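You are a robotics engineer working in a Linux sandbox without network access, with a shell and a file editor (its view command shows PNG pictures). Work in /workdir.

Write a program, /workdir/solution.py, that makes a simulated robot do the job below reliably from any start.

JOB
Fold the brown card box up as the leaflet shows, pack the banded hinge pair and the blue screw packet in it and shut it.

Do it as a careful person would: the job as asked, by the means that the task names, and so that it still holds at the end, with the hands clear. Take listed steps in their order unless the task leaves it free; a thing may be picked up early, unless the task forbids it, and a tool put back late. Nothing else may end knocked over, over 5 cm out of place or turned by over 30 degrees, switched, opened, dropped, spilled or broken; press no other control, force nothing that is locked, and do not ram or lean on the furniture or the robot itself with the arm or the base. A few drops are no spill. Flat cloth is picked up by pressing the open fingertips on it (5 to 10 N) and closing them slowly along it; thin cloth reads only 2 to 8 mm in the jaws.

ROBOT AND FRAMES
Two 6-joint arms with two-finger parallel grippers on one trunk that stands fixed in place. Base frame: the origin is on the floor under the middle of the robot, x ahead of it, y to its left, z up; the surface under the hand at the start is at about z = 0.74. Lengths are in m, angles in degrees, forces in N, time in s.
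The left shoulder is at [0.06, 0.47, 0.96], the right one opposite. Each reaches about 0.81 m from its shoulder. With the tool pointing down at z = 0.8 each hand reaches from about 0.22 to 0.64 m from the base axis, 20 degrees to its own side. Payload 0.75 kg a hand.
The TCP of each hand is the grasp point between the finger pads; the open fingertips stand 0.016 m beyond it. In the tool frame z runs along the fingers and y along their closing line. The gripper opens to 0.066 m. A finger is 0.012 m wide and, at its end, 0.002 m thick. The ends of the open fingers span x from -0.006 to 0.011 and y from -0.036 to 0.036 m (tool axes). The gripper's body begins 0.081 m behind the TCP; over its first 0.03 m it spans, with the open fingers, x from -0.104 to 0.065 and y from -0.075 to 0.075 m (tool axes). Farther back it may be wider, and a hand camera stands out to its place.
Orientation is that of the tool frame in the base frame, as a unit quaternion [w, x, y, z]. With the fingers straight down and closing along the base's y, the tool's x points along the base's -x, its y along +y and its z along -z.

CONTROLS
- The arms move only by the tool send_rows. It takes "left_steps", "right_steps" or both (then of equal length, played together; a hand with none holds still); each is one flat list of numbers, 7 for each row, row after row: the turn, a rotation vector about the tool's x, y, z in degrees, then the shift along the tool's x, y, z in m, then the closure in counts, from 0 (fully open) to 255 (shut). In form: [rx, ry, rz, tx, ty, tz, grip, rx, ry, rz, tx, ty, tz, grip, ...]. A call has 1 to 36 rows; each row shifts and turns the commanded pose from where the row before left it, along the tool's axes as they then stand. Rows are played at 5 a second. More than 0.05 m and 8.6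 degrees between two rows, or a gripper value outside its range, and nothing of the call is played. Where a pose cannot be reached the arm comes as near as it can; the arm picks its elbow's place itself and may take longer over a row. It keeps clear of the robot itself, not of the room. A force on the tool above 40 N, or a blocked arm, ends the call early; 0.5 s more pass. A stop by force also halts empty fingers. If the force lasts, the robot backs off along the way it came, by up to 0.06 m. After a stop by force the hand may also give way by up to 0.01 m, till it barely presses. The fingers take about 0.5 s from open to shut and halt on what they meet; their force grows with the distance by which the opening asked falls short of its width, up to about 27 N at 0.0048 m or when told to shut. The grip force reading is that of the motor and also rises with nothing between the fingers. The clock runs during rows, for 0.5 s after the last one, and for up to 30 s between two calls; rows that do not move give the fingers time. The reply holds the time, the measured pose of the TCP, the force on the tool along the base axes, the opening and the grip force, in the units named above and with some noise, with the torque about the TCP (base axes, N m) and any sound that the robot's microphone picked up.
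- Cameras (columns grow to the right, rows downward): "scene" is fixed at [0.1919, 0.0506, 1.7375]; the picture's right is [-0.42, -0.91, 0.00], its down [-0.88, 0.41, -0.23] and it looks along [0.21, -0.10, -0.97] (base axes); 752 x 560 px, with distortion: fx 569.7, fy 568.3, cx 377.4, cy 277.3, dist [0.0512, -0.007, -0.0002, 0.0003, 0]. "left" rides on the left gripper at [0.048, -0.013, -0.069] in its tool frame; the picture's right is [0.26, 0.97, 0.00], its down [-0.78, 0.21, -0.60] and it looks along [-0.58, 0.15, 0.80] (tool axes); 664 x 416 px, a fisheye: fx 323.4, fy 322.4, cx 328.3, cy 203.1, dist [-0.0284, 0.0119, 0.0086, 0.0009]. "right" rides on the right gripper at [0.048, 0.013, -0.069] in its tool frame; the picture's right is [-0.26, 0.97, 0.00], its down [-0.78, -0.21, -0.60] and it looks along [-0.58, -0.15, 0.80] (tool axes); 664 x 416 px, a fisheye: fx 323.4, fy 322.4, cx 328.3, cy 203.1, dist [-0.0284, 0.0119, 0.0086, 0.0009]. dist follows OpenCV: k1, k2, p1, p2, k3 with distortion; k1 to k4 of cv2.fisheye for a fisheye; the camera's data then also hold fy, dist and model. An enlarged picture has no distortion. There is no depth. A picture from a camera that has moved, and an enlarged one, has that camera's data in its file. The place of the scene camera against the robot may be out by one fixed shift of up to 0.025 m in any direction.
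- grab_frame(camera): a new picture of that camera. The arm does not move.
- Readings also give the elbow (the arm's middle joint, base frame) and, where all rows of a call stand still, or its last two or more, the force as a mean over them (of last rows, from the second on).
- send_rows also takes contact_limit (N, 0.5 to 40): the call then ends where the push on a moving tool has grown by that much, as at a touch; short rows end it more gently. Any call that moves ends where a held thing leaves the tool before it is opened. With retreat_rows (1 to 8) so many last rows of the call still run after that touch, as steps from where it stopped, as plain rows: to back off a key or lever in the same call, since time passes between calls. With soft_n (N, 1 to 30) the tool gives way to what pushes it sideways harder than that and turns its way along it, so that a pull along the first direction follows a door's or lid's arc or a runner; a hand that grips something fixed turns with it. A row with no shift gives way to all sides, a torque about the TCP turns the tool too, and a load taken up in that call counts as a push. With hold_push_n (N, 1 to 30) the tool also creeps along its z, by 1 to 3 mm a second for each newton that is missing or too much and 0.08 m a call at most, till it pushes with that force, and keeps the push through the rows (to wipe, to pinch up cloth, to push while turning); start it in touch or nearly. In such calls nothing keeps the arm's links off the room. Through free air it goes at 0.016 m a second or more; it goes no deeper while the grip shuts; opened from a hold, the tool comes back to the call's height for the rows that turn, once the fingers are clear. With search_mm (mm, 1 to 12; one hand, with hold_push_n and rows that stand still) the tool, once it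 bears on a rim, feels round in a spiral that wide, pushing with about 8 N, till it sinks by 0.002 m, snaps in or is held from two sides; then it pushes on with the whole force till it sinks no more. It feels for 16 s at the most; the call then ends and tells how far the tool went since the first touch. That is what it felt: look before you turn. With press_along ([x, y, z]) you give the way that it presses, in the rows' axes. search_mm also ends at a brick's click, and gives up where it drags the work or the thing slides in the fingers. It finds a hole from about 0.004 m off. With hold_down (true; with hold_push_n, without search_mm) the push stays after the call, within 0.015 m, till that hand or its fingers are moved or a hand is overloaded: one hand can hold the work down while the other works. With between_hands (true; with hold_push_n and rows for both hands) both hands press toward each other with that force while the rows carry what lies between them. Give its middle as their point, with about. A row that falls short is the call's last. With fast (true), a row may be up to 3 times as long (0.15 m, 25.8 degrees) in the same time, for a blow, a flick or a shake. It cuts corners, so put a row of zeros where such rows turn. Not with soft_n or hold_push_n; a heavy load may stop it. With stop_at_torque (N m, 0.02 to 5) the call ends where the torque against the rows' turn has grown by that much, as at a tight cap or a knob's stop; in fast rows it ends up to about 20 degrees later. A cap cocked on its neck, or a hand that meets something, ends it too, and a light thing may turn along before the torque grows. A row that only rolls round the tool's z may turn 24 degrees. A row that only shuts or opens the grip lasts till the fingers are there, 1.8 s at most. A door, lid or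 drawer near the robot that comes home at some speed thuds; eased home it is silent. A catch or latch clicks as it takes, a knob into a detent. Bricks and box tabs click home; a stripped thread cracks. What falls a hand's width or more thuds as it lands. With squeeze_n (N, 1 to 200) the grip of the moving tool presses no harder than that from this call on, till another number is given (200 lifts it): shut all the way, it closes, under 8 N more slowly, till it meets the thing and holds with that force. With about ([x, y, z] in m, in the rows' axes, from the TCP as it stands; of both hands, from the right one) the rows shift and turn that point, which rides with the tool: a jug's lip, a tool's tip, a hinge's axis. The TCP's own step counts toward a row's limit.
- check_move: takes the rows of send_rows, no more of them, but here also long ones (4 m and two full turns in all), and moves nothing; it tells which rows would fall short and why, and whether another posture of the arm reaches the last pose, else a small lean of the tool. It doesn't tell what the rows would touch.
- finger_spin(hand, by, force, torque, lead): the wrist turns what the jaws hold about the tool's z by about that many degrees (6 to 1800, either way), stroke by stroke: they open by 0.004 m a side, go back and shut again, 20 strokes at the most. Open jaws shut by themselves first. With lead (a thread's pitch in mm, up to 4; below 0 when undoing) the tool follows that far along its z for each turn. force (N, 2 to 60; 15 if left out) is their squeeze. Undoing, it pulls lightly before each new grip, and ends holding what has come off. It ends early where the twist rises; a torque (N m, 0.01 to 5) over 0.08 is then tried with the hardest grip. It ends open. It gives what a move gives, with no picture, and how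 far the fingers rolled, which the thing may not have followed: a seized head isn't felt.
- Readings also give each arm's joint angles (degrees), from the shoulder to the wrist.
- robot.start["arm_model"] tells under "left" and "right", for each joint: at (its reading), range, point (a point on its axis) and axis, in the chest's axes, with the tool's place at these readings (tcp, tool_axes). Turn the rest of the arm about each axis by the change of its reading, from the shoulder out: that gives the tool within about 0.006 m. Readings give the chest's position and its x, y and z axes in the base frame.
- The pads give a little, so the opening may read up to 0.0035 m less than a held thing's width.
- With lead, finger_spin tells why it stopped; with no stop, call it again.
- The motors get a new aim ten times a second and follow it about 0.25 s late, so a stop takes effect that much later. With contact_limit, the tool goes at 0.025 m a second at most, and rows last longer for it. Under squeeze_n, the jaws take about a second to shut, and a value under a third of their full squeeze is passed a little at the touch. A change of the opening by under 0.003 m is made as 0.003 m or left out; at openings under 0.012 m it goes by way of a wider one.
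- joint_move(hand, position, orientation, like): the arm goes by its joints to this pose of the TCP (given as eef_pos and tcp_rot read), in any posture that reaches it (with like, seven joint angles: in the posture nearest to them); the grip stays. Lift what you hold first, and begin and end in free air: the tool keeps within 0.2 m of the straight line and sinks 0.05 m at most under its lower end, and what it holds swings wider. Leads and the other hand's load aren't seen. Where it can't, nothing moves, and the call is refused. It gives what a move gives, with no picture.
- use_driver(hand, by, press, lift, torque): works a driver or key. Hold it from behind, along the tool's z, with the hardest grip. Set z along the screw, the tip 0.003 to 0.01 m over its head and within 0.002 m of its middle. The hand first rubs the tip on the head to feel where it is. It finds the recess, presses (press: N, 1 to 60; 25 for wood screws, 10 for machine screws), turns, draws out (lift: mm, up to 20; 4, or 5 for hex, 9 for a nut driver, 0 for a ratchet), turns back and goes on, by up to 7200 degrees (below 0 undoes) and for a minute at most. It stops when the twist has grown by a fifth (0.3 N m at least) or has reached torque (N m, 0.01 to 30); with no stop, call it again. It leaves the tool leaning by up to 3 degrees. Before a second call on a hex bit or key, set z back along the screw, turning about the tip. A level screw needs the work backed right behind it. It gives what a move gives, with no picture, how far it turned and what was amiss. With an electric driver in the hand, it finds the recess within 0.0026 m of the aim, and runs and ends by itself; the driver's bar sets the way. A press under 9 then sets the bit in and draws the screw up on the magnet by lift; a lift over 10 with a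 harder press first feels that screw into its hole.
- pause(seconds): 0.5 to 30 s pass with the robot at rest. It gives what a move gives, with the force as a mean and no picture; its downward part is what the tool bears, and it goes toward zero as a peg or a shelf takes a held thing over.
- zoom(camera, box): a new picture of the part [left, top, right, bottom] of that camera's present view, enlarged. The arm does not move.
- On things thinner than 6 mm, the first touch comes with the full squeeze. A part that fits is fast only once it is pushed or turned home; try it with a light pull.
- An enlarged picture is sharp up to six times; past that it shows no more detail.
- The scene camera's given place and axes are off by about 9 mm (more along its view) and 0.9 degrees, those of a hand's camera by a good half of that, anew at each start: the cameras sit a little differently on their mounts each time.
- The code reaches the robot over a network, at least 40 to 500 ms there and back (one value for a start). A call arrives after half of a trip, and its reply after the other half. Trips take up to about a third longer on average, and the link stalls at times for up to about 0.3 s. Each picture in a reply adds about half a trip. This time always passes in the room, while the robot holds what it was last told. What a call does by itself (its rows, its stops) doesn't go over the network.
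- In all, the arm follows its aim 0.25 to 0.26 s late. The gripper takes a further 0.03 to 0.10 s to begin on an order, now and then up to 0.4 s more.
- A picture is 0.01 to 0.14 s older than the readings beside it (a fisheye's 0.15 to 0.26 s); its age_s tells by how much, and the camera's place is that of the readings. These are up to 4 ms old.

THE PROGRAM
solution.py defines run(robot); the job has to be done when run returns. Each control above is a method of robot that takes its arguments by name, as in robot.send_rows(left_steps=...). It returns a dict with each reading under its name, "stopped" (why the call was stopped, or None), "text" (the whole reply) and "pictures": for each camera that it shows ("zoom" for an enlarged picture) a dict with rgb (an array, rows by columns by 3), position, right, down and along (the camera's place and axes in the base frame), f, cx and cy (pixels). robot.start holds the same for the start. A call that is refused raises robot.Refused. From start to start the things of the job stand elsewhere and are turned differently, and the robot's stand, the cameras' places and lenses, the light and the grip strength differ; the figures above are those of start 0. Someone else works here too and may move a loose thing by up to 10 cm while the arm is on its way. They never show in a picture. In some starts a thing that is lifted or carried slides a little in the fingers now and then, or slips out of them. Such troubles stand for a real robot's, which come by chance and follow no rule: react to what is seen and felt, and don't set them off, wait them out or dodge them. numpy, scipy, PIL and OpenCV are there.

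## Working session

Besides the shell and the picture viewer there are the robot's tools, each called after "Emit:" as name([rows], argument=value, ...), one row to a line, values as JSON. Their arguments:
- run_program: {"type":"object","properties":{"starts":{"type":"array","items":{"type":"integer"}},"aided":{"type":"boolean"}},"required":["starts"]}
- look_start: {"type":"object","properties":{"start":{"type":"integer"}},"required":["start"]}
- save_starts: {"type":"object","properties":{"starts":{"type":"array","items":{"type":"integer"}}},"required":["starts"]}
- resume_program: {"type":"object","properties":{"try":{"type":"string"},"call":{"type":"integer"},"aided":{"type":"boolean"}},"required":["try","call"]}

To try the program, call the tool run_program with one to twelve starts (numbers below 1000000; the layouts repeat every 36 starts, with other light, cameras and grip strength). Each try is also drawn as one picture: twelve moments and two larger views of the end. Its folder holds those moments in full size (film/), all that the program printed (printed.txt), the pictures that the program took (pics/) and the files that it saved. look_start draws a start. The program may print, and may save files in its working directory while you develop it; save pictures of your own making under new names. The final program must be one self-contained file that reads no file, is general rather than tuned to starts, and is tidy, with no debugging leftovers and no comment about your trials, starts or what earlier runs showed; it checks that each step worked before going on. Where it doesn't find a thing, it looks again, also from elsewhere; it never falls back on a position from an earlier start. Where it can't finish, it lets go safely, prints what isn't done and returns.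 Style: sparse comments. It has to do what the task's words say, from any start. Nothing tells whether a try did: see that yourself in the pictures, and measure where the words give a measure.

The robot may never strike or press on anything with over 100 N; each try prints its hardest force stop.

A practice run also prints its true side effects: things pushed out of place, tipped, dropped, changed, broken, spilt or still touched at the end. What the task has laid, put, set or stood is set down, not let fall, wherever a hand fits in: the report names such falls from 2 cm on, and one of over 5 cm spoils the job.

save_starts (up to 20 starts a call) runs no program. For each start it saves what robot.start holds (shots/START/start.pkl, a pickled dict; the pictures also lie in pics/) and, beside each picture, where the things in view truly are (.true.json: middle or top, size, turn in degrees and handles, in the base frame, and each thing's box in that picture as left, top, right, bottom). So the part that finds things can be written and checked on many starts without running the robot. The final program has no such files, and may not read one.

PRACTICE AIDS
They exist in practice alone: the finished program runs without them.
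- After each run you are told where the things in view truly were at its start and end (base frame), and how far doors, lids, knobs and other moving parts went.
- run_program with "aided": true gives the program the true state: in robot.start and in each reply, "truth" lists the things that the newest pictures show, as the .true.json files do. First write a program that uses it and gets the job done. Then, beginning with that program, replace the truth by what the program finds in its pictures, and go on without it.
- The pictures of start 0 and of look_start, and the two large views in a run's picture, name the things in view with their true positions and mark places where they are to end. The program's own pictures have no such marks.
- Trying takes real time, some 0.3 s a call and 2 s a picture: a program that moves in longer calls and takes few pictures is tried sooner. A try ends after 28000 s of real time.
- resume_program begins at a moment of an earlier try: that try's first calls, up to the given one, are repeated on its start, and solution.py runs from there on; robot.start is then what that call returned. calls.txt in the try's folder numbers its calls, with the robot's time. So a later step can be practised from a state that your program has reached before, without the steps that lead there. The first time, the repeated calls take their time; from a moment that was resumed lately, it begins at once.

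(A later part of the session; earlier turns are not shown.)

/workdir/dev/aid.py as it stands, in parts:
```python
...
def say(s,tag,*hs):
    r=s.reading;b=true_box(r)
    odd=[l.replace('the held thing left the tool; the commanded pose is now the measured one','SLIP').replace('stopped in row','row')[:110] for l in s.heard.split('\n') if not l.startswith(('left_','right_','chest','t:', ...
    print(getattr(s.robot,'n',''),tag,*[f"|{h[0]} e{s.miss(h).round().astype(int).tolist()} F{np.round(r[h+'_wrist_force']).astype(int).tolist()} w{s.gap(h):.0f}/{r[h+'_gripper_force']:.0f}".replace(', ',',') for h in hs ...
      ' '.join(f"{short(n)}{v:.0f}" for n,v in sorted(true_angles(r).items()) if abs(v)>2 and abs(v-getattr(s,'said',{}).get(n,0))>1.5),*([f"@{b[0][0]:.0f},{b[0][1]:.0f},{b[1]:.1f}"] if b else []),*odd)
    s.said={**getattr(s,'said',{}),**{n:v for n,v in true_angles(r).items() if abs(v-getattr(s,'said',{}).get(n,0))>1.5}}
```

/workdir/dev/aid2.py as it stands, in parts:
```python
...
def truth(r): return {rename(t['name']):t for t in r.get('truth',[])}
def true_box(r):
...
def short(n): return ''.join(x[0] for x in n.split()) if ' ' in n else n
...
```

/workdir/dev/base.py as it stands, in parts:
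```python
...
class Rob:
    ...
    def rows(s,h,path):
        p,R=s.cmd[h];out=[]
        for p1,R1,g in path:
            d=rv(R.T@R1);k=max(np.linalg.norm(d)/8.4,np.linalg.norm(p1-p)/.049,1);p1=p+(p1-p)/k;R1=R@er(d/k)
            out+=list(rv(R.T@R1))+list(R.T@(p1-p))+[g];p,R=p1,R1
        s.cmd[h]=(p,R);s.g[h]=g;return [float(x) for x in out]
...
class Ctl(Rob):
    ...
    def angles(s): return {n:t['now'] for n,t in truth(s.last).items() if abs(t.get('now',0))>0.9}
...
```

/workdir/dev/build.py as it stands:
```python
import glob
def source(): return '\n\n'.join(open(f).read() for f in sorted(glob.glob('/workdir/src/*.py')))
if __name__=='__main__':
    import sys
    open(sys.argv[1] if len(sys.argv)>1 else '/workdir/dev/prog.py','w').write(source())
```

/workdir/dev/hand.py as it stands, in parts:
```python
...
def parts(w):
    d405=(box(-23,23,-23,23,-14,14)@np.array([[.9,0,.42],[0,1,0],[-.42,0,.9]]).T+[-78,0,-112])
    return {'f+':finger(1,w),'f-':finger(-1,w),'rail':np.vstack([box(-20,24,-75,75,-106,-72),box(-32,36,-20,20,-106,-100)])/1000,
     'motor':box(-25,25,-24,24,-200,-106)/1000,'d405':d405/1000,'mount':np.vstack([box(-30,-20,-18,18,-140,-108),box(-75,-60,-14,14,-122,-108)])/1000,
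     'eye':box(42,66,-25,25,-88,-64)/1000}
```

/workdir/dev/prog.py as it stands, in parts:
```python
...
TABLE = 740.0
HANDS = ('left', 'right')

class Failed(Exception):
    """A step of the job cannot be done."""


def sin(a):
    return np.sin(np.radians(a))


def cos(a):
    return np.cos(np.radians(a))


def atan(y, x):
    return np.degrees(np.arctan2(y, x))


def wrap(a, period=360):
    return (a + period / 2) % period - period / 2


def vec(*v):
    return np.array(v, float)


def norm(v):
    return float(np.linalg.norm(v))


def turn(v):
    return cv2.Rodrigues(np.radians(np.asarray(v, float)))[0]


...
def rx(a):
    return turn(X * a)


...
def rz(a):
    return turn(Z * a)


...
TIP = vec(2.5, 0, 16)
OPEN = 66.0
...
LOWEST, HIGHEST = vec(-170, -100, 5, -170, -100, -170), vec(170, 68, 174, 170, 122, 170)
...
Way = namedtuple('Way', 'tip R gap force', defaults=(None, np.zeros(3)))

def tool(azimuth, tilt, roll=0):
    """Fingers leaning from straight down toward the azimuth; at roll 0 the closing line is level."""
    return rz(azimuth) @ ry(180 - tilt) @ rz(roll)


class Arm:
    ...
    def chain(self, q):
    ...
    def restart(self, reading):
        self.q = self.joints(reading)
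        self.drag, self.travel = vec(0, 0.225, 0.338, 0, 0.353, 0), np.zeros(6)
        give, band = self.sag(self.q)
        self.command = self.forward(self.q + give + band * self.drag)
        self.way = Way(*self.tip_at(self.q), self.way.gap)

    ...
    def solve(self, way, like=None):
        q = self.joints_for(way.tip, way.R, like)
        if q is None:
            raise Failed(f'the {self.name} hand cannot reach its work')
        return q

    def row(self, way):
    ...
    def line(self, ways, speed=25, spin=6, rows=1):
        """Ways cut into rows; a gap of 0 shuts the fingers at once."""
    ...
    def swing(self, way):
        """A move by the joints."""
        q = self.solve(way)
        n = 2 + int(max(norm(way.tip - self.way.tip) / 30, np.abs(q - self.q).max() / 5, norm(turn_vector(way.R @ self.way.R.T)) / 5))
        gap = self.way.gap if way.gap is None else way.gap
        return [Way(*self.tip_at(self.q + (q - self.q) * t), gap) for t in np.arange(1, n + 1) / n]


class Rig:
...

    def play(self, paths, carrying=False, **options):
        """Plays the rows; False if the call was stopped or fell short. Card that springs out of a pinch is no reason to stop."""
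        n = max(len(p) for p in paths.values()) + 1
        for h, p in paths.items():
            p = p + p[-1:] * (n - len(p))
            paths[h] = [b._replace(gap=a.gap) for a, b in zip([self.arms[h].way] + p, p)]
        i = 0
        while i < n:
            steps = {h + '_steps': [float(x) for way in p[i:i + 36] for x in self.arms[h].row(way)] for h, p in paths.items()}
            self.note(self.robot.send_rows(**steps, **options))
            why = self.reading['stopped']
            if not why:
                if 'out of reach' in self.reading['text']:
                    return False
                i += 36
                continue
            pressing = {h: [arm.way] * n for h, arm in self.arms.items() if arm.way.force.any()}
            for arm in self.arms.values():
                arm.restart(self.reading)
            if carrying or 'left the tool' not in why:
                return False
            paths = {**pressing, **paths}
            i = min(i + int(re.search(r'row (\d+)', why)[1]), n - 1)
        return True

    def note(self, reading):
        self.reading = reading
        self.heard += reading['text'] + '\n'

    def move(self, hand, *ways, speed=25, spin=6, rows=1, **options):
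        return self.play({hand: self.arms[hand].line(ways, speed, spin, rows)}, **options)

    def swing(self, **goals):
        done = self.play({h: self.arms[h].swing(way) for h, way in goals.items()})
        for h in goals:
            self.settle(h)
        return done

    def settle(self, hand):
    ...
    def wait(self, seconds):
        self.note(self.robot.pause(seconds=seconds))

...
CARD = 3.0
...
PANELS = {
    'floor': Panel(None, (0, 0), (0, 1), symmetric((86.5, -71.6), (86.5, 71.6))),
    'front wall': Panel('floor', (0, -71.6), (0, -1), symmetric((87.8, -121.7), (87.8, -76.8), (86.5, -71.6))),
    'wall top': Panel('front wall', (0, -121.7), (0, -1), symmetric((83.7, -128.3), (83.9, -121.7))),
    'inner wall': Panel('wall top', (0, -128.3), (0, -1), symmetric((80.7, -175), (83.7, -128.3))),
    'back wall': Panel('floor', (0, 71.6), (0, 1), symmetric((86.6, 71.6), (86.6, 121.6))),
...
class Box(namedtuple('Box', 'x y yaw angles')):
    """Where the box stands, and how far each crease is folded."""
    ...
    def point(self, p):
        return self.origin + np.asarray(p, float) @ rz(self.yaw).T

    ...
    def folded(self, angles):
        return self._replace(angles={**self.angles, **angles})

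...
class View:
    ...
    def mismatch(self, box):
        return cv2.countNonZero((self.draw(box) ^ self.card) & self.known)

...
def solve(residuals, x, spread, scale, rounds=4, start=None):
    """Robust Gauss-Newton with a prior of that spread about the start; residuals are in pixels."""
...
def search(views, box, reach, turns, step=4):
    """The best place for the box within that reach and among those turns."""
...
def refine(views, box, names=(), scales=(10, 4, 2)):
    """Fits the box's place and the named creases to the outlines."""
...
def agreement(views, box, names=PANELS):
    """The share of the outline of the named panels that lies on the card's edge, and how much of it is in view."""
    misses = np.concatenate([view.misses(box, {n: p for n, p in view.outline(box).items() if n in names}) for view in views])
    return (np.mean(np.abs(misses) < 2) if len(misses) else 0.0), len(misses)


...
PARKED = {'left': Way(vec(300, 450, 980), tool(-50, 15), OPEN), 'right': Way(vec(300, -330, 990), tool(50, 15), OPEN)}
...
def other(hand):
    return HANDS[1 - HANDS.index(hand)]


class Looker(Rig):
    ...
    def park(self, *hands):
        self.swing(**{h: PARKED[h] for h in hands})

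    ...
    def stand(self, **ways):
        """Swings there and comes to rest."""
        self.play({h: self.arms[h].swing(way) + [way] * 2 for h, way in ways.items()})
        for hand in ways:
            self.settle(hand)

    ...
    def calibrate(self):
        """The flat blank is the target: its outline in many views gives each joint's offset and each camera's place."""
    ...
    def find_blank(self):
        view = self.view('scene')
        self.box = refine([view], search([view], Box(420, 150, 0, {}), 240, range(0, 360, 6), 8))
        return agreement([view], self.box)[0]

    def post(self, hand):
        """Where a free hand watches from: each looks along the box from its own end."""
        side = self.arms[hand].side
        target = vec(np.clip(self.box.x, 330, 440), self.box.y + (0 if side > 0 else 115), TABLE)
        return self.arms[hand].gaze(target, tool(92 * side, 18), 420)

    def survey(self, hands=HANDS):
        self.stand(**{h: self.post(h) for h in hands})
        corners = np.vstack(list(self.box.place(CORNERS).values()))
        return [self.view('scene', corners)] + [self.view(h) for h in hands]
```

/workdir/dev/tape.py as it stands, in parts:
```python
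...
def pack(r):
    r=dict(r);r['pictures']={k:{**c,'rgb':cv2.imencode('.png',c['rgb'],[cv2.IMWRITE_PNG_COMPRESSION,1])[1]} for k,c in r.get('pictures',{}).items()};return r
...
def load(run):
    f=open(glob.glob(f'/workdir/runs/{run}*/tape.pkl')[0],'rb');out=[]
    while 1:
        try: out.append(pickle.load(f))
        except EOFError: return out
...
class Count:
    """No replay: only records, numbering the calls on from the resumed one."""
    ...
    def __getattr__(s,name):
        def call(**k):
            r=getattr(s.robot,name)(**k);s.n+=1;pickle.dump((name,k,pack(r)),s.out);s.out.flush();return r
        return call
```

```bash
cd /workdir; python - <<'E'
s=open('src/a_kin.py').read()
s=s.replace('''class Failed(Exception):
    """A step of the job cannot be done."""
''','''class Failed(Exception):
    """A step of the job cannot be done."""


class Upset(Failed):
    """A move was stopped or did not find what it expected; it may be tried again."""
''')
s=s.replace("raise Failed(f'the {self.name} hand cannot reach its work')","raise Upset(f'the {self.name} hand cannot reach its work')")
s=s.replace('''def tool(azimuth''','''def shifted(way, by):
    return way._replace(tip=way.tip + by)


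def relaxed(way):
    return way._replace(force=np.zeros(3))


def tool(azimuth''')
a=s.index('    def play(');b=s.index('    def note(')
s=s[:a]+'''    def play(self, paths, carrying=False, **options):
        """Plays the rows. Card that springs out of a pinch is no reason to stop."""
        n = max(len(p) for p in paths.values()) + 1
        for h, p in paths.items():
            p = p + p[-1:] * (n - len(p))
            paths[h] = [b._replace(gap=a.gap) for a, b in zip([self.arms[h].way] + p, p)]
        i = 0
        while i < n:
            try:
                steps = {h + '_steps': [float(x) for way in p[i:i + 36] for x in self.arms[h].row(way)] for h, p in paths.items()}
            except Upset:
                self.stop_short(paths)
                raise
            self.note(self.robot.send_rows(**steps, **options))
            why = self.reading['stopped']
            if not why and 'out of reach' not in self.reading['text']:
                i += 36
                continue
            pressing = {h: [arm.way] * n for h, arm in self.arms.items() if arm.way.force.any()}
            for arm in self.arms.values():
                arm.restart(self.reading)
            if carrying or 'left the tool' not in (why or ''):
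                raise Upset(why or 'a hand fell short')
            paths = {**pressing, **paths}
            i = min(i + int(re.search(r'row (\\d+)', why)[1]), n - 1)

'''+s[b:]
s=s.replace('''            try:
                steps = {h + '_steps': [float(x) for way in p[i:i + 36] for x in self.arms[h].row(way)] for h, p in paths.items()}
            except Upset:
                self.stop_short(paths)
                raise
''','''            steps = {h + '_steps': [float(x) for way in p[i:i + 36] for x in self.arms[h].row(way)] for h, p in paths.items()}
''')
s=s.replace('''            p = p + p[-1:] * (n - len(p))
''','''            for way in p:
                self.arms[h].solve(way)
            p = p + p[-1:] * (n - len(p))
''')
s=s.replace("        return self.play({hand: self.arms[hand].line(ways, speed, spin, rows)}, **options)","        self.play({hand: self.arms[hand].line(ways, speed, spin, rows)}, **options)")
s=s.replace('''        done = self.play({h: self.arms[h].swing(way) for h, way in goals.items()})
        for h in goals:
            self.settle(h)
        return done
''','''        self.play({h: self.arms[h].swing(way) for h, way in goals.items()})
        for h in goals:
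            self.settle(h)
''')
open('src/a_kin.py','w').write(s)
s=open('src/d_look.py').read()
s+='''
    def look(self, *names, hands=HANDS):
        """Finds the box again, and the angles of the named creases."""
        self.views = self.survey(hands)
        self.box = track(self.views, self.box, names)
'''
open('src/d_look.py','w').write(s)
s=open('src/c_eye.py').read()
s+='''

def track(views, box, names, reach=60, turns=range(-12, 13, 3)):
    box = search(views, box, reach, turns)
    for scales in ((10, 4), (4, 2)):
        for name in names:
            box = min((box.folded({name: a}) for a in range(0, 130, 4)), key=lambda b: sum(view.mismatch(b) for view in views))
        box = refine(views, box, names, scales)
    return box
'''
open('src/c_eye.py','w').write(s)
E
cat > src/e_fold.py <<'E'
# ---------------------------------------------------------------- folding

# Panels that one hand lifts off the table: their width, and how far behind the crease the inner finger stands to press them over.
WIDTH = {'side': 50, 'wing': 42, 'flap': 41.2, 'wall': 46.7}
FRONT = ('front wall', 'wall top', 'inner wall')
# The front wall, its top and the inner wall, as they are rolled over.
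ROLL = ((88, 10, 38), (88, 12, 55), (88, 12, 68), (88, 12, 82), (88, 12, 100), (88, 14, 120), (89, 25, 125), (89, 45, 115),
        (90, 70, 100), (90, 90, 90))


class Folder(Looker):
    """The single moves of folding. Ways are given in the box's frame."""

    def at(self, *way, **more):
        return self.box.way(*way, **more)

    def come(self, hand, way, over, short=7):
        self.swing(**{hand: shifted(way, over)})
        self.move(hand, shifted(way, over * short / norm(over)), speed=13)
        self.settle(hand)

    def leave(self, hand, by=Z * 90):
        way = relaxed(self.arms[hand].way)
        self.move(hand, way, shifted(way, by), speed=15, rows=2)

    def back_out(self):
        """Lets go, and draws each hand that is at work back along its fingers."""
        for hand, arm in self.arms.items():
            way = relaxed(arm.way)._replace(gap=min(self.gap(hand) + 12, OPEN))
            if way.tip[2] < TABLE + 200:
                for goal in (way, shifted(way, -45 * way.R[:, 2]), shifted(way, -45 * way.R[:, 2] + 50 * Z)):
                    try:
                        self.move(hand, goal, speed=10, rows=4)
                    except Upset:
                        pass

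    def hold(self, hand, spot, R, gap=OPEN, force=20):
        way = self.at((*spot, CARD + 6 * abs(R[2, 0])), R, gap)
        self.come(hand, way, Z * 90)
        self.move(hand, way, way._replace(force=-force * Z), speed=3, rows=3)

    def tow(self, hand, goal):
        """Slides the box under the hand that presses or grips it."""
        way, Q = self.arms[hand].way, rz(goal.yaw - self.box.yaw)
        way = way._replace(tip=goal.origin + Q @ (way.tip - self.box.origin), R=Q @ way.R)
        self.move(hand, way, speed=8, spin=3)
        self.move(hand, shifted(way, -np.clip(self.miss(hand), -12, 12) * (1.5, 1.5, 0)), speed=4)
        self.box = goal

    def slide(self, x, y):
        self.hold('left', (0, 10), tool(-90, 0), force=10)
        self.tow('left', self.box._replace(x=x, y=y, yaw=0))
        self.leave('left')

    def straddle(self, name):
        """Ways of a hand astride a crease: the inner fingertip stands on the card behind it, and the hand leans about that tip."""
        crease, out = vec(*PANELS[name].crease, 0), vec(*PANELS[name].out, 0)
        upright = tool(-90 if out[0] else 0, 0)

        def way(lean, gap, back, z=CARD, push=18):
            Q = turn(np.cross(out, Z) * lean)
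            return self.at(crease - out * back + Z * z + Q @ out * gap / 2, Q @ upright, gap, -push * Z)
        return way, WIDTH[name.split()[-1]]

    def lift_edge(self, name):
        """With both fingertips down, one on the table, the jaws close on the flat panel's edge and roll it up."""
        (astride, width), back = self.straddle(name), 4
        wide, out = width + back + 6, rz(self.box.yaw) @ vec(*PANELS[name].out, 0)

        def level(lean, gap=wide, push=24, pull=0):
            way = astride(lean, gap, back, max(CARD, -gap * sin(lean)) + 0.8, push)
            return way._replace(force=way.force - pull * out)

        lean = -4
        self.come('left', level(lean, push=0), Z * 75)
        self.move('left', level(lean, push=0), level(lean), speed=3, rows=3)
        for step in range(12):
            on_outer = np.cross(Z, out) @ self.reading['left_moment'] > 0.1
            if on_outer and step:
                break
            lean += -2 if on_outer else 0.6
            self.move('left', level(lean))
        self.move('left', level(lean, wide - 6, pull=4)._replace(gap=wide - 15), rows=5, squeeze_n=9)
        gap = self.gap('left')
        self.move('left', level(8, gap + 1, pull=5)._replace(gap=gap - 9), level(42, gap - 1, pull=5)._replace(gap=width - 10), spin=4)
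        self.let_go(astride, 42, back)

    def let_go(self, astride, lean, back):
        gap = self.gap('left')
        self.move('left', astride(lean, gap, back, push=9), rows=2)
        self.move('left', astride(lean - 5, OPEN, back, push=9), rows=int((OPEN - gap) / 4) + 1)
        self.move('left', astride(lean - 5, OPEN, back, push=0), astride(lean - 8, OPEN, back - 2, 9, 0),
                  astride(0, OPEN, back - 2, 11, 0), rows=2)
        self.leave('left')

    def close_in(self, name, back):
        """Sets the outer pad against the raised panel's edge and the inner finger down behind the crease."""
        (astride, width), angle = self.straddle(name), self.box.angle(name)
        span = width * cos(angle)
        gap = min(span + 1.5 * sin(angle) + back, OPEN)
        first = astride(0, OPEN, OPEN - span - 9, 9, 0)
        self.come('left', first, Z * 80)
        self.move('left', first, astride(0, gap, back + 4, 7, 0), speed=4, rows=2)
        self.move('left', astride(0, gap, back + 4, push=0), astride(0, gap, back + 4), rows=2)
        return lambda lean, gap, behind, *rest, **more: astride(lean, gap, behind + 4, *rest, **more)

    def stroke(self, name):
        """Takes a slightly raised panel by its edge and rolls it farther."""
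        width, angle = self.straddle(name)[1], self.box.angle(name)
        back = min(OPEN - width * cos(angle) - 3, 26)
        astride, ways = self.close_in(name, back), []
        for lean in np.linspace(0, 42, 7):
            rise = np.clip((width * sin(angle) - 1.5 * cos(angle) - 1.5 + back * sin(lean) + 1.5 * cos(lean)) / width, 0, 1)
            gap = width * np.sqrt(1 - rise ** 2) + 1.5 * rise + back * cos(lean) - 1.5 * sin(lean)
            if rise >= 0.93 and ways:
                break
            ways.append(astride(lean, gap - 1, back)._replace(gap=gap - 5))
        if rise > 0.85:
            lean = np.clip(lean, 32, 40)
            ways += [astride(lean, back * cos(lean) + gap, back) for gap in (14, 8, 2)]
        self.move('left', ways[0], *ways, spin=4, speed=3, rows=2, squeeze_n=9)
        self.let_go(astride, lean, back)

    def press_over(self, name, back, top, seconds):
        """Folds a half raised panel far past upright and holds it there, so that it springs back to upright."""
        radius, angle = 0.56 * self.straddle(name)[1], min(self.box.angle(name), 100)
        astride = self.close_in(name, back)

        def arc(a, push=18):
            u, z = radius * cos(a) + 1.5 * sin(a) + back, radius * sin(a) - 1.5 * cos(a) - 1.5
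            return astride(atan(z, u), min(np.hypot(u, z), OPEN), back, push=push)

        self.move('left', *map(arc, np.linspace(angle + 8, top, 10)), spin=4, rows=2, squeeze_n=20)
        self.wait(seconds)
        self.move('left', *[arc(a, 11) for a in np.linspace(top, 65, 12)], astride(10, OPEN, back, push=0),
                  astride(10, OPEN, back - 4, 8, 0), astride(0, OPEN, back - 14, 12, 0), astride(0, OPEN, back - 14, 100, 0), speed=14)

    def fold_ear(self, name):
        """The nearly shut fingers fork the ear and swing it in."""
        (x, y), end = PANELS[name].crease, PANELS[name].out[1]

        def fork(angle, gap):
            out = vec(-np.sign(x) * sin(angle), end * cos(angle), 0)
            azimuth = atan(out[1], out[0])
            return self.at(vec(x, y, 30) + 42 * out, tool(azimuth, 20) if x < 0 else tool(azimuth + 180, 0), gap)

        start = np.clip(self.box.angle(name), 0, 90)
        self.come('left', fork(start - 5, 36), Z * 60, 0)
        self.move('left', fork(start - 3, 5), rows=4)
        self.move('left', *[fork(a, 5) for a in np.linspace(start + 10, 158, 12)], spin=7)
        self.wait(12)
        self.move('left', *[fork(a, 5) for a in np.linspace(146, 96, 5)], spin=7)
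        self.move('left', fork(92, 20), rows=3)
        self.leave('left', Z * 60)
        self.box = self.box.folded({name: 90})

    def scoop_front(self):
        """One finger slides under the lifted inner wall and raises the whole front."""
        Q = rx(50)

        def under(radius, angle):
            return self.at(vec(0, -71.6 - radius * cos(angle), 1.5 + radius * sin(angle)) + Q @ Y * OPEN / 2, Q @ tool(0, 0), OPEN)

        self.come('right', under(116, 6), vec(0, -2, 56), 0)
        self.move('right', under(108, 1.8), under(80, 2.5), speed=4)
        self.move('right', under(77, 11), under(75, 22), under(74, 35), speed=5)
        self.move('right', under(73, 50), under(72, 65), under(71, 80), under(70, 96), speed=8)
        self.wait(8)
        self.move('right', under(74, 80), under(78, 55), under(85, 40), under(120, 35), under(140, 50), speed=12)

    def rolling(self, wall, top, inner, push=0):
        """The upper finger lies on the inner wall and the lower one behind the front wall."""
        t = wall + top + inner
        y = -71.6 - 50.1 * cos(wall) - 6.6 * cos(wall + top) - 30 * cos(t) - 2.5 * sin(t)
        z = 1.5 + 50.1 * sin(wall) + 6.6 * sin(wall + top) + 30 * sin(t) - 2.5 * cos(t)
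        lean = np.clip((270 - t) * 0.75, 8, 45)
        gap = min(max((y + 73.1 + 25 * cos(wall)) / cos(lean), 30 if t < 180 else 8), OPEN)
        force = 0, push * max(sin(t), 0), push * min(cos(t), -0.4 * (t > 180))
        return self.at(vec(-20, y, z) - rx(lean) @ Y * gap / 2, rx(lean) @ tool(0, 0), gap, force)

    def roll_front(self):
        """Stands the front wall up, rolls the inner wall over it and pinches the two together."""
        wall, top, inner = map(self.box.angle, FRONT)
        self.come('right', self.rolling(wall - 14, top, inner), vec(0, -15, 50), 0)
        self.move('right', *[self.rolling(wall + (86 - wall) * t, top + 4 * t, inner + 4 * t, 3 * t) for t in np.linspace(0, 1, 6)], speed=7)
        ways = [self.rolling(*angles, 8) for angles in ROLL if sum(angles[1:]) > min(top + inner + 8, 160)]
        self.move('right', *ways, speed=4, spin=3, squeeze_n=27)
        self.move('right', ways[-1]._replace(gap=0), rows=6)

    def rock_front(self):
        """Rocks the pinch about the wall's top till the inner wall's tabs click into the floor."""
        way, top, axis = self.arms['right'].way, self.box.point((-20, -70, 50)), rz(self.box.yaw) @ X
        self.heard = ''
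        for angle in (8, 16, 8) * (self.gap('right') > 11) + tuple(range(-3, -31, -3)):
            Q = turn(axis * angle)
            self.move('right', Way(top + Q @ (way.tip - top), Q @ way.R, 0, -3 * Z), spin=1.5, squeeze_n=20)
            if 'click' in self.heard:
                break
        way = relaxed(self.arms['right'].way)
        self.move('right', *[way._replace(gap=gap) for gap in (13, 18, 24, 34)], rows=2)
        self.leave('right', Z * 60)
        return 'click' in self.heard

    def lift_lid(self):
        """Takes the lid by its flap and bends the back wall up."""
        flap = self.box.angle('flap')

        def grip(wall, lid, bend, gap, out=16):
            slope = wall + lid
            tip = vec(35, 71.6 + 50 * cos(wall) + 132.9 * cos(slope) + out * cos(slope + bend),
                      1.5 + 50 * sin(wall) + 132.9 * sin(slope) + out * sin(slope + bend))
            return self.at(tip, rx(slope + bend - 90) @ tool(0, 0), gap)

        first = self.box.angle('back wall'), self.box.angle('lid'), flap
        self.come('left', grip(*first, 36), grip(*first, 36, 95).tip - grip(*first, 36).tip, 0)
        self.move('left', grip(*first, 0), rows=6, squeeze_n=12)
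        self.move('left', *[grip(wall, min(wall / 4, 6), flap - wall / 4, 0) for wall in np.linspace(first[0], 80, 9)], speed=12, spin=4)
        self.wait(5)
        self.move('left', *[grip(wall, wall / 14, flap - wall / 5, 0) for wall in (65, 55, 42)], speed=12, spin=4)
        self.move('left', grip(40, 2, flap - 8, 24), rows=4)
        self.move('left', grip(38, 2, flap - 8, 24, 70), speed=12)
        self.box = self.box.folded({'back wall': 36, 'lid': 3, 'flap': flap - 8})

    def behind_lid(self, wall, lid, push=0, forward=0):
        """The upper finger lies on the lid's outside and the lower one behind the back wall."""
        slope = wall + lid
        r = np.interp(slope, (40, 90, 150), (64, 50, 54))
        y, z = 71.6 + 50 * cos(wall) + r * cos(slope) + 2.5 * sin(slope), 1.5 + 50 * sin(wall) + r * sin(slope) - 2.5 * cos(slope)
        lean = np.interp(slope, (40, 90, 125, 155, 180), (72, 52, 48, 36, 24))
        gap = np.clip((73.5 - y) / cos(lean), 6, OPEN)
        return self.at(vec(0, y, z) + rx(-lean) @ Y * gap / 2, rx(-lean) @ tool(0, 0), gap, (0, -push * sin(slope) - forward, push * cos(slope)))

    def lid_over(self):
        """The left hand brings the lid over, while the right one keeps the box from sliding."""
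        wall, lid = self.box.angle('back wall'), self.box.angle('lid')
        self.come('right', self.at((0, -84, 40), tool(90, 44), 50), vec(0, -6, 90), 0)
        self.move('right', self.at((0, -77, 38), tool(90, 44), 50), speed=3)
        way = self.behind_lid(wall - 3, lid - 8)
        self.swing(left=shifted(way, vec(0, 125, 75)))
        self.move('left', shifted(way, vec(0, 100, 35)), way, speed=12)
        self.move('left', *[self.behind_lid(wall + (90 - wall) * t, lid + 8 * t, 2) for t in np.linspace(0, 1, 6)], speed=7, spin=3)
        self.move('left', *[self.behind_lid(91, a, 5, 2) for a in (20, 30, 38, 45, 50, 56) if a > min(lid + 8, 50)], speed=4, spin=3, squeeze_n=12)
        self.move('right', shifted(self.arms['right'].way, vec(0, -40, 25)), speed=8)
        self.move('left', self.behind_lid(91, 63, 5, 2), speed=3)

    def tuck(self):
        """The right fingertips bend the flap in behind the front wall, and the left hand shuts the lid on it."""
        def on_flap(slope, bend, push=0, down=27):
            a = bend - slope
            tip = vec(0, 71.6 - 132.9 * cos(slope) - down * cos(a) - 4.5 * sin(a), 51.6 + 132.9 * sin(slope) - down * sin(a) + 4.5 * cos(a))
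            return self.at(tip, tool(90, 50), 50, (0, push, 0))

        flap = self.box.angle('flap')
        way = on_flap(30, flap - 15)
        self.move('right', shifted(way, vec(0, -35, 5)), way, speed=8)
        self.settle('right')
        self.move('right', on_flap(30, flap, 1), on_flap(30, flap + 15, 3), on_flap(26, 85, 5), on_flap(25, 97, 6), on_flap(24, 107, 6), speed=3)
        self.play({'right': self.arms['right'].line([on_flap(19, 106, 6, 26), on_flap(15, 104, 6, 25)], rows=5),
                   'left': self.arms['left'].line([self.behind_lid(91, 74, 5, 4)], rows=10)})
        self.move('left', self.behind_lid(91, 78, 7, 2), speed=3)
        self.move('right', shifted(relaxed(self.arms['right'].way), vec(0, -25, 6)), speed=6)
        self.move('left', self.behind_lid(91, 90, 9), speed=3, spin=2)
        self.wait(20)
        self.leave('left', vec(0, 25, 50))
        self.leave('right', vec(0, -15, 50))
        self.box = self.box.folded({'back wall': 90, 'lid': 90, 'flap': 90})
E
cat > src/g_job.py <<'E'
# ---------------------------------------------------------------- the job

class Job(Folder):
    """The steps in their order, each checked by a look and tried again where it has not worked."""

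    outer_x = 405

    def attempt(self, *moves):
        try:
            for move in moves:
                move()
        except Upset:
            self.back_out()

    def place(self, x, y):
        for _ in range(4):
            if norm((self.box.x - x, self.box.y - y)) < 12 and abs(self.box.yaw) < 5:
                return
            self.attempt(lambda: self.slide(x, y))
            self.look()
        raise Failed('the box does not slide to its place')

    def raise_panel(self, name, x, y, least, *pressing):
        for step in range(10):
            angle = self.box.angle(name)
            if angle >= least:
                return
            if angle < 7:
                self.place(x + 14 * (step % 3), y)
                self.attempt(lambda: self.lift_edge(name))
            elif angle < 55 or not pressing:
                self.attempt(lambda: self.stroke(name))
            else:
                self.attempt(lambda: self.press_over(name, *pressing))
            self.look(name)
        raise Failed(f'the {name} does not stay up')

    def get_ready(self):
        for _ in range(3):
            self.park(*HANDS)
            self.find_blank()
            if self.calibrate():
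                return
        raise Failed('the flat box is not found')

    def raise_sides(self):
        self.raise_panel('far side', 400, 178, 80, 40, 152, 30)
        self.raise_panel('near side', self.outer_x, 178, 80, 40, 152, 30)

    def fold_ears(self):
        self.place(398, 180)
        for side, x in (('far', -62), ('near', 62)):
            ears = [f'{side} {end} ear' for end in ('front', 'back')]
            for _ in range(3):
                todo = [ear for ear in ears if self.box.angle(ear) < 60]
                if not todo:
                    break
                self.attempt(lambda: self.hold('right', (x, -110), tool(90, 45), 20), *[lambda ear=ear: self.fold_ear(ear) for ear in todo],
                             lambda: self.leave('right'))
                self.look()
            else:
                raise Failed(f'the {side} ears do not stay in')

    def hold_floor(self):
        self.hold('left', (0, 15), tool(-90, 46), 0)

    def fold_front(self):
        for _ in range(3):
            if self.box.angle('front wall') > 25:
                break
            self.raise_panel('inner wall', 398, 178, 11)
            self.place(398, 182)
            self.attempt(self.hold_floor, self.scoop_front, lambda: self.leave('left'))
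            self.look('front wall', 'inner wall')
        else:
            raise Failed('the front wall does not come up')
        self.locked = False
        for _ in range(3):
            self.place(360, 135)
            self.attempt(self.hold_floor, self.roll_front, lambda: self.leave('left'), lambda: self.park('left'),
                         lambda: self.tow('right', self.box._replace(x=362, y=48, yaw=0)), self.lock_front)
            if self.locked:
                self.box = self.box.folded(dict(zip(FRONT, (90, 82, 98))))
                self.look()
                return
            self.look(*FRONT)
        raise Failed('the front wall does not lock')

    def lock_front(self):
        self.locked = self.rock_front()

    def crease_lid(self):
        self.raise_panel('flap', 395, 50, 52)
        self.raise_panel('near wing', self.outer_x, 55, 90, 46, 165, 15)
        self.raise_panel('far wing', 385, 55, 90, 46, 165, 15)

    def raise_lid(self):
        self.place(345, 62)
        for _ in range(3):
            self.attempt(lambda: self.hold('right', (-42, 36), tool(35, 15), 0), self.lift_lid, lambda: self.leave('right', Z * 70))
            self.look('back wall')
            if self.box.angle('back wall') > 26:
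                return
        raise Failed('the back wall does not stay up')

    def shut(self):
        for _ in range(3):
            self.attempt(self.lid_over, self.tuck)
            self.look('back wall', 'lid')
            if self.box.angle('lid') + self.box.angle('back wall') > 172:
                return
        raise Failed('the lid does not stay shut')
E
cat > dev/drive.py <<'E'
"""Dev only: runs the job with a log of every move, and of the tracker's error against the truth."""
import sys,os,pickle,traceback;sys.path.insert(0,'/workdir/dev')
from aid2 import *
from tape import Count
import prog
LOG=None
def log(*a): print(*a,file=LOG,flush=True)
class Dev(Job):
    cheat=True;said={};seen='';T=None
    def note(s,r):
        super().note(r);s.seen+=r['text']+'\n';s.true(r)
    def true(s,r):
        b=true_box(r)
        if b: s.T=b._replace(angles={**(s.T.angles if s.T else {}),**b.angles})
    def play(s,paths,**k):
        try: super().play(paths,**k)
        except Upset as e: s.seen+='UPSET '+str(e)[:60]+'\n';raise
        finally:
            f=sys._getframe(1)
            while f.f_code.co_name in('move','swing','stand','park','come','leave','survey'): f=f.f_back
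            s.say(f'{f.f_code.co_name}/{sys._getframe(1).f_code.co_name[:2]}',*paths)
    def say(s,tag,*hs):
        r=s.reading
        odd=[l.replace('the held thing left the tool; the commanded pose is now the measured one','SLIP').replace('stopped in row','row')[:130] for l in s.seen.split('\n') if l.strip() and not l.startswith(('left_','right_','chest','t:','truth','left joints','right joints','stops so','hardest press'))];s.seen=''
        ch={n:v for n,v in (s.T.angles if s.T else {}).items() if abs(v-s.said.get(n,0))>2};s.said={**s.said,**ch}
        log(s.robot.n,tag,*[f"|{h[0]} e{s.miss(h).round().astype(int).tolist()} F{np.round(r[h+'_wrist_force']).astype(int).tolist()} w{s.gap(h):.0f}/{r[h+'_gripper_force']:.0f}".replace(', ',',') for h in hs],
            *[f'{short(n)}{v:.0f}' for n,v in ch.items()],*([f'@{s.T.x:.0f},{s.T.y:.0f},{s.T.yaw:.1f}'] if s.T else []),*['!'+x for x in odd])
    def view(s,*a,**k):
        v=super().view(*a,**k);s.true(s.robot.last);return v
    def look(s,*names,**k):
        before=s.box;super().look(*names,**k);T=s.T
        if T is None: log('LOOK',np.array(s.box[:3]),*[f'{short(n)}{s.box.angle(n):.0f}' for n in names]);return
        e=np.array(s.box[:3])-T[:3];e[2]=wrap(e[2]);d={n:s.box.angle(n)-T.angle(n) for n in PANELS}
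        bad=np.abs(e).max()>4 or any(abs(d[n])>8 for n in names)
        log('LOOK',s.robot.n,'t%.0f'%s.reading['t'],e,*[f'{short(n)}{T.angle(n):.0f}{d[n]:+.0f}' for n in PANELS if n in names or abs(d[n])>12],'BAD'*int(bad),'agree %.2f'%agreement(s.views,s.box)[0])
        s.looks.append((s.robot.n,tuple(before),names,tuple(T)));pickle.dump(s.looks,open('looks.pkl','wb'))
        if s.cheat: s.box=T if bad else s.box.folded({n:T.angle(n) for n in d if abs(d[n])>12})
STAGES=['get_ready','clear_way','raise_sides','fold_ears','fold_front','crease_lid','raise_lid','pack','shut']
def drive(robot,cls=Dev,last=None,skip=()):
    global LOG;LOG=open('log.txt','w');c=Count(robot);j=cls(c);j.looks=[];j.true(c.start);on=c.stage is None
    if not on:
        stage,run=c.stage.split('@');d=pickle.load(open(f'/workdir/runs/{run}/state_{stage}.pkl','rb'));j.__dict__.update(d);j.box=Box(*j.box)
        for a in j.arms.values(): a.way=Way(*a.way)
    try:
        for name in STAGES:
            on=on or name==stage
            if not on or name in skip or not hasattr(j,name): continue
            log('##',name,c.n,'t%.0f'%j.reading['t'])
            if j.box: pickle.dump({**{k:v for k,v in j.__dict__.items() if k not in('robot','views','reading','looks','heard')},'box':tuple(j.box)},open(f'state_{name}.pkl','wb'))
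            getattr(j,name)()
            if name=='get_ready': log('CAL',np.round(j.fits,2).tolist(),np.array(j.box[:3])-j.T[:3] if j.T else '','\n',j.x[3:16],'\n',j.x[16:29],'\n',j.x[29:])
            if name==last: break
        print('DONE',name,'t%.0f'%j.reading['t'])
    except Failed as e: print('FAILED',name,e);log('FAILED',name,e)
    except Exception: print(traceback.format_exc()[-900:])
E
python - <<'E'
s=open('/workdir/dev/tape.py').read()
s=s.replace("r=getattr(s.robot,name)(**k);s.n+=1;pickle.dump((name,k,pack(r)),s.out)","r=s.last=getattr(s.robot,name)(**k);s.n+=1;pickle.dump((name,k,pack(r)),s.out)")
open('/workdir/dev/tape.py','w').write(s)
E
cat > dev/chk.py <<'E'
"""Dry run: reach, joint limits, and clearance between the arms and to the table."""
import sys;sys.path.insert(0,'/workdir/dev')
from aid2 import *
import hand, itertools, pickle
from scipy.spatial import cKDTree
def cloud(P):
    out=[P]
    for i,j in itertools.combinations(range(len(P)),2):
        n=int(norm(P[i]-P[j])/8)+1;out.append(P[i]+(P[j]-P[i])*np.linspace(0,1,n+1)[:,None])
    A=np.vstack(out);return A[np.unique((A/6).round(),axis=0,return_index=True)[1]]
CL={}
def body(arm,way):
    g=int(round(way.gap/6)*6)
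    if g not in CL: CL[g]={n:cloud(P*1000)-TIP for n,P in hand.parts(g/1000).items()}
    B={n:(way.tip+P@way.R.T,0) for n,P in CL[g].items()};pts=arm.chain(arm.q)[3];B['arm']=(np.linspace(pts[3],pts[2],20),45);return B
class Fake:
    n=0;stage=None
    def __init__(s): s.start=pickle.load(open('/workdir/shots/25/start.pkl','rb'))
    def __getattr__(s,n): return lambda **k: s.start
class Dry(Job):
    worst={};rows=0
    def play(s,paths,**k):
        n=max(len(p) for p in paths.values());s.rows+=n+4
        for i in range(n):
            for h,p in paths.items():
                a=s.arms[h];q0=a.q;a.row(p[min(i,len(p)-1)]);w=a.way
                s.low(h[0]+' limit',min((a.q-LOWEST).min(),(HIGHEST-a.q).min()),'q%d'%(1+np.minimum(a.q-LOWEST,HIGHEST-a.q).argmin()));s.low(h[0]+' jump',-np.abs(a.q-q0).max())
                s.low(h[0]+' reach',606-norm(a.chain(a.q)[3][3]-a.shoulder));s.low(h[0]+' q5',abs(a.q[4]))
                B=body(a,w);s.low(h[0]+' table',*min((P[:,2].min()-r-TABLE,n) for n,(P,r) in B.items() if n[0]!='f'))
                s.low(h[0]+' body',min((P[P[:,2]<860,0].min(initial=999)-r for P,r in B.values()))-172)
                if h=='right':
                    rod=np.array([(x,-168,z) for x in range(337,490,10) for z in(770,800,830,868)]);T=cKDTree(rod);s.low('r rod',*min((T.query(P,distance_upper_bound=90)[0].min()-r,n) for n,(P,r) in B.items()))
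            if i%2==0 and norm(s.arms['left'].way.tip-s.arms['right'].way.tip)<400:
                A,B=(body(a,a.way) for a in s.arms.values())
                T={m:(cKDTree(P),r) for m,(P,r) in B.items()};s.low('hands',*min((t.query(P,distance_upper_bound=40+r+r2)[0].min()-r-r2,n+'/'+m) for n,(P,r2) in A.items() for m,(t,r) in T.items()))
        f=sys._getframe(1)
        while f.f_code.co_name in('move','swing','stand','park','come','leave','survey'): f=f.f_back
        lim={'limit':5,'jump':-14,'reach':10,'q5':8,'table':12,'body':12,'hands':25,'rod':20}
        bad=[f'{k} {v:.0f}{n}' for k,(v,n) in s.worst.items() if v<lim[k.split()[-1]]]
        if bad: print(f.f_code.co_name,f.f_lineno,bad)
        s.worst.clear()
    def low(s,k,v,n=''):
        if v<s.worst.get(k,(1e9,))[0]: s.worst[k]=(v,n)
    def settle(s,h): pass
    def miss(s,h): return np.zeros(3)
    def gap(s,h): return s.arms[h].way.gap or 9
    def attempt(s,*m):
        for f in m: f()
    def rock_front(s): super().rock_front();return True
    def look(s,*names,**k):
        s.stand(**{h:s.post(h) for h in HANDS})
        for n in names:
            a=s.box.angle(n);s.box=s.box.folded({n:{'front wall':47,'inner wall':20,'back wall':max(a,36),'lid':a}.get(n,next((b for b in(20,38,64,95) if b>a+1),95))})
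if __name__=='__main__':
    j=Dry(Fake());j.box=Box(420,120,17,{});j.outer_x=int(sys.argv[1]);j.park(*HANDS)
    for n in sys.argv[2:] or ['raise_sides','fold_ears','fold_front','crease_lid','raise_lid','shut']: print('##',n,j.rows//5);getattr(j,n)()
E
python dev/build.py; time python dev/chk.py 428
```

```text
## raise_sides 5
let_go 806 ['l jump -15']
let_go 806 ['l jump -15']
let_go 806 ['l jump -16']
## fold_ears 274
fold_ear 864 ['hands 22eye/rail']
## fold_front 416
lift_edge 789 ['hands 18arm/d405']
lift_edge 789 ['hands 12arm/f-']
lift_edge 790 ['hands 12arm/f-']
lift_edge 796 ['hands 15arm/f-']
lift_edge 796 ['hands 17arm/f-']
lift_edge 796 ['hands 19arm/f-']
lift_edge 796 ['hands 22arm/f-']
lift_edge 796 ['hands 24arm/f-']
let_go 808 ['hands 9arm/d405']
look 51 ['hands 7arm/d405']
scoop_front 878 ['r rod 8arm']
scoop_front 879 ['r rod 3arm']
roll_front 898 ['r rod 1rail']
roll_front 898 ['r rod 9rail']
rock_front 910 ['r limit 3q2']
rock_front 914 ['r limit 3q2']
rock_front 915 ['r limit 3q2']
## crease_lid 576
lift_edge 799 ['l jump -18']
let_go 806 ['l jump -17']
let_go 806 ['l jump -17']
let_go 806 ['l jump -16']
## raise_lid 950
lift_lid 931 ['l limit 1q5', 'hands 18eye/arm']
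lift_lid 933 ['hands 20eye/arm']
## shut 1007
lid_over 954 ['l table 10rail']
lid_over 957 ['r rod 2eye']
tuck 969 ['r rod 2eye']
tuck 979 ['r rod 11eye']
look 51 ['r rod 18eye']
real	0m7.494s
user	0m7.532s
sys	0m0.064s
```

```bash
cd /workdir; python - <<'E'
s=open('src/e_fold.py').read()
s=s.replace('''        self.swing(**{hand: shifted(way, over)})
        self.move(hand, shifted''','''        idle = self.arms[other(hand)].way.tip[2] > TABLE + 200
        self.swing(**{hand: shifted(way, over)}, **{other(hand): PARKED[other(hand)]} if idle else {})
        self.move(hand, shifted''')
s=s.replace("flap - wall / 4, 0) for wall in np.linspace(first[0], 80, 9)]","flap - wall / 3.5, 0) for wall in np.linspace(first[0], 77, 9)]")
s=s.replace('''        self.move('right', self.at((0, -77, 38), tool(90, 44), 50), speed=3)
''','''        self.box = self.box._replace(y=max(self.box.y + 5, 92), yaw=0)
        self.move('right', self.at((0, -77, 38), tool(90, 44), 50), speed=3)
''')
open('src/e_fold.py','w').write(s)
s=open('src/g_job.py').read()
s=s.replace("self.place(398, 182)","self.place(398, 200)").replace("self.place(360, 135)","self.place(350, 150)").replace("x=362, y=48, yaw=0","x=345, y=42, yaw=0").replace("tool(35, 15), 0)","tool(35, 19), 0)")
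open('src/g_job.py','w').write(s)
E
python dev/build.py; python dev/chk.py 428 | grep -v "\['l jump -1[0-9]'\]"
cat > solution.py <<'E'
import sys;sys.path.insert(0,'/workdir/dev')
from drive import *
def run(robot): drive(robot)
E
```

```text
## raise_sides 5
## fold_ears 274
fold_ear 865 ['hands 22eye/rail']
## fold_front 415
scoop_front 879 ['r rod 17arm']
scoop_front 880 ['r rod 15arm']
roll_front 899 ['r rod 14rail']
roll_front 899 ['r rod 20rail']
roll_front 902 ['r limit 3q2']
roll_front 903 ['r limit 4q2']
## crease_lid 591
## raise_lid 966
## shut 1021
lid_over 956 ['l table 10rail']
```

```bash
cd /workdir; sed -i 's/np.clip((270 - t) \* 0.75, 8, 45)/np.clip((270 - t) * 0.75, 12, 45)/; s/range(-3, -31, -3)/range(-3, -34, -3)/' src/e_fold.py; python dev/build.py; python dev/chk.py 428 | grep -E "roll|rock"
```

```text
roll_front 899 ['r rod 14rail']
roll_front 899 ['r rod 20rail']
```

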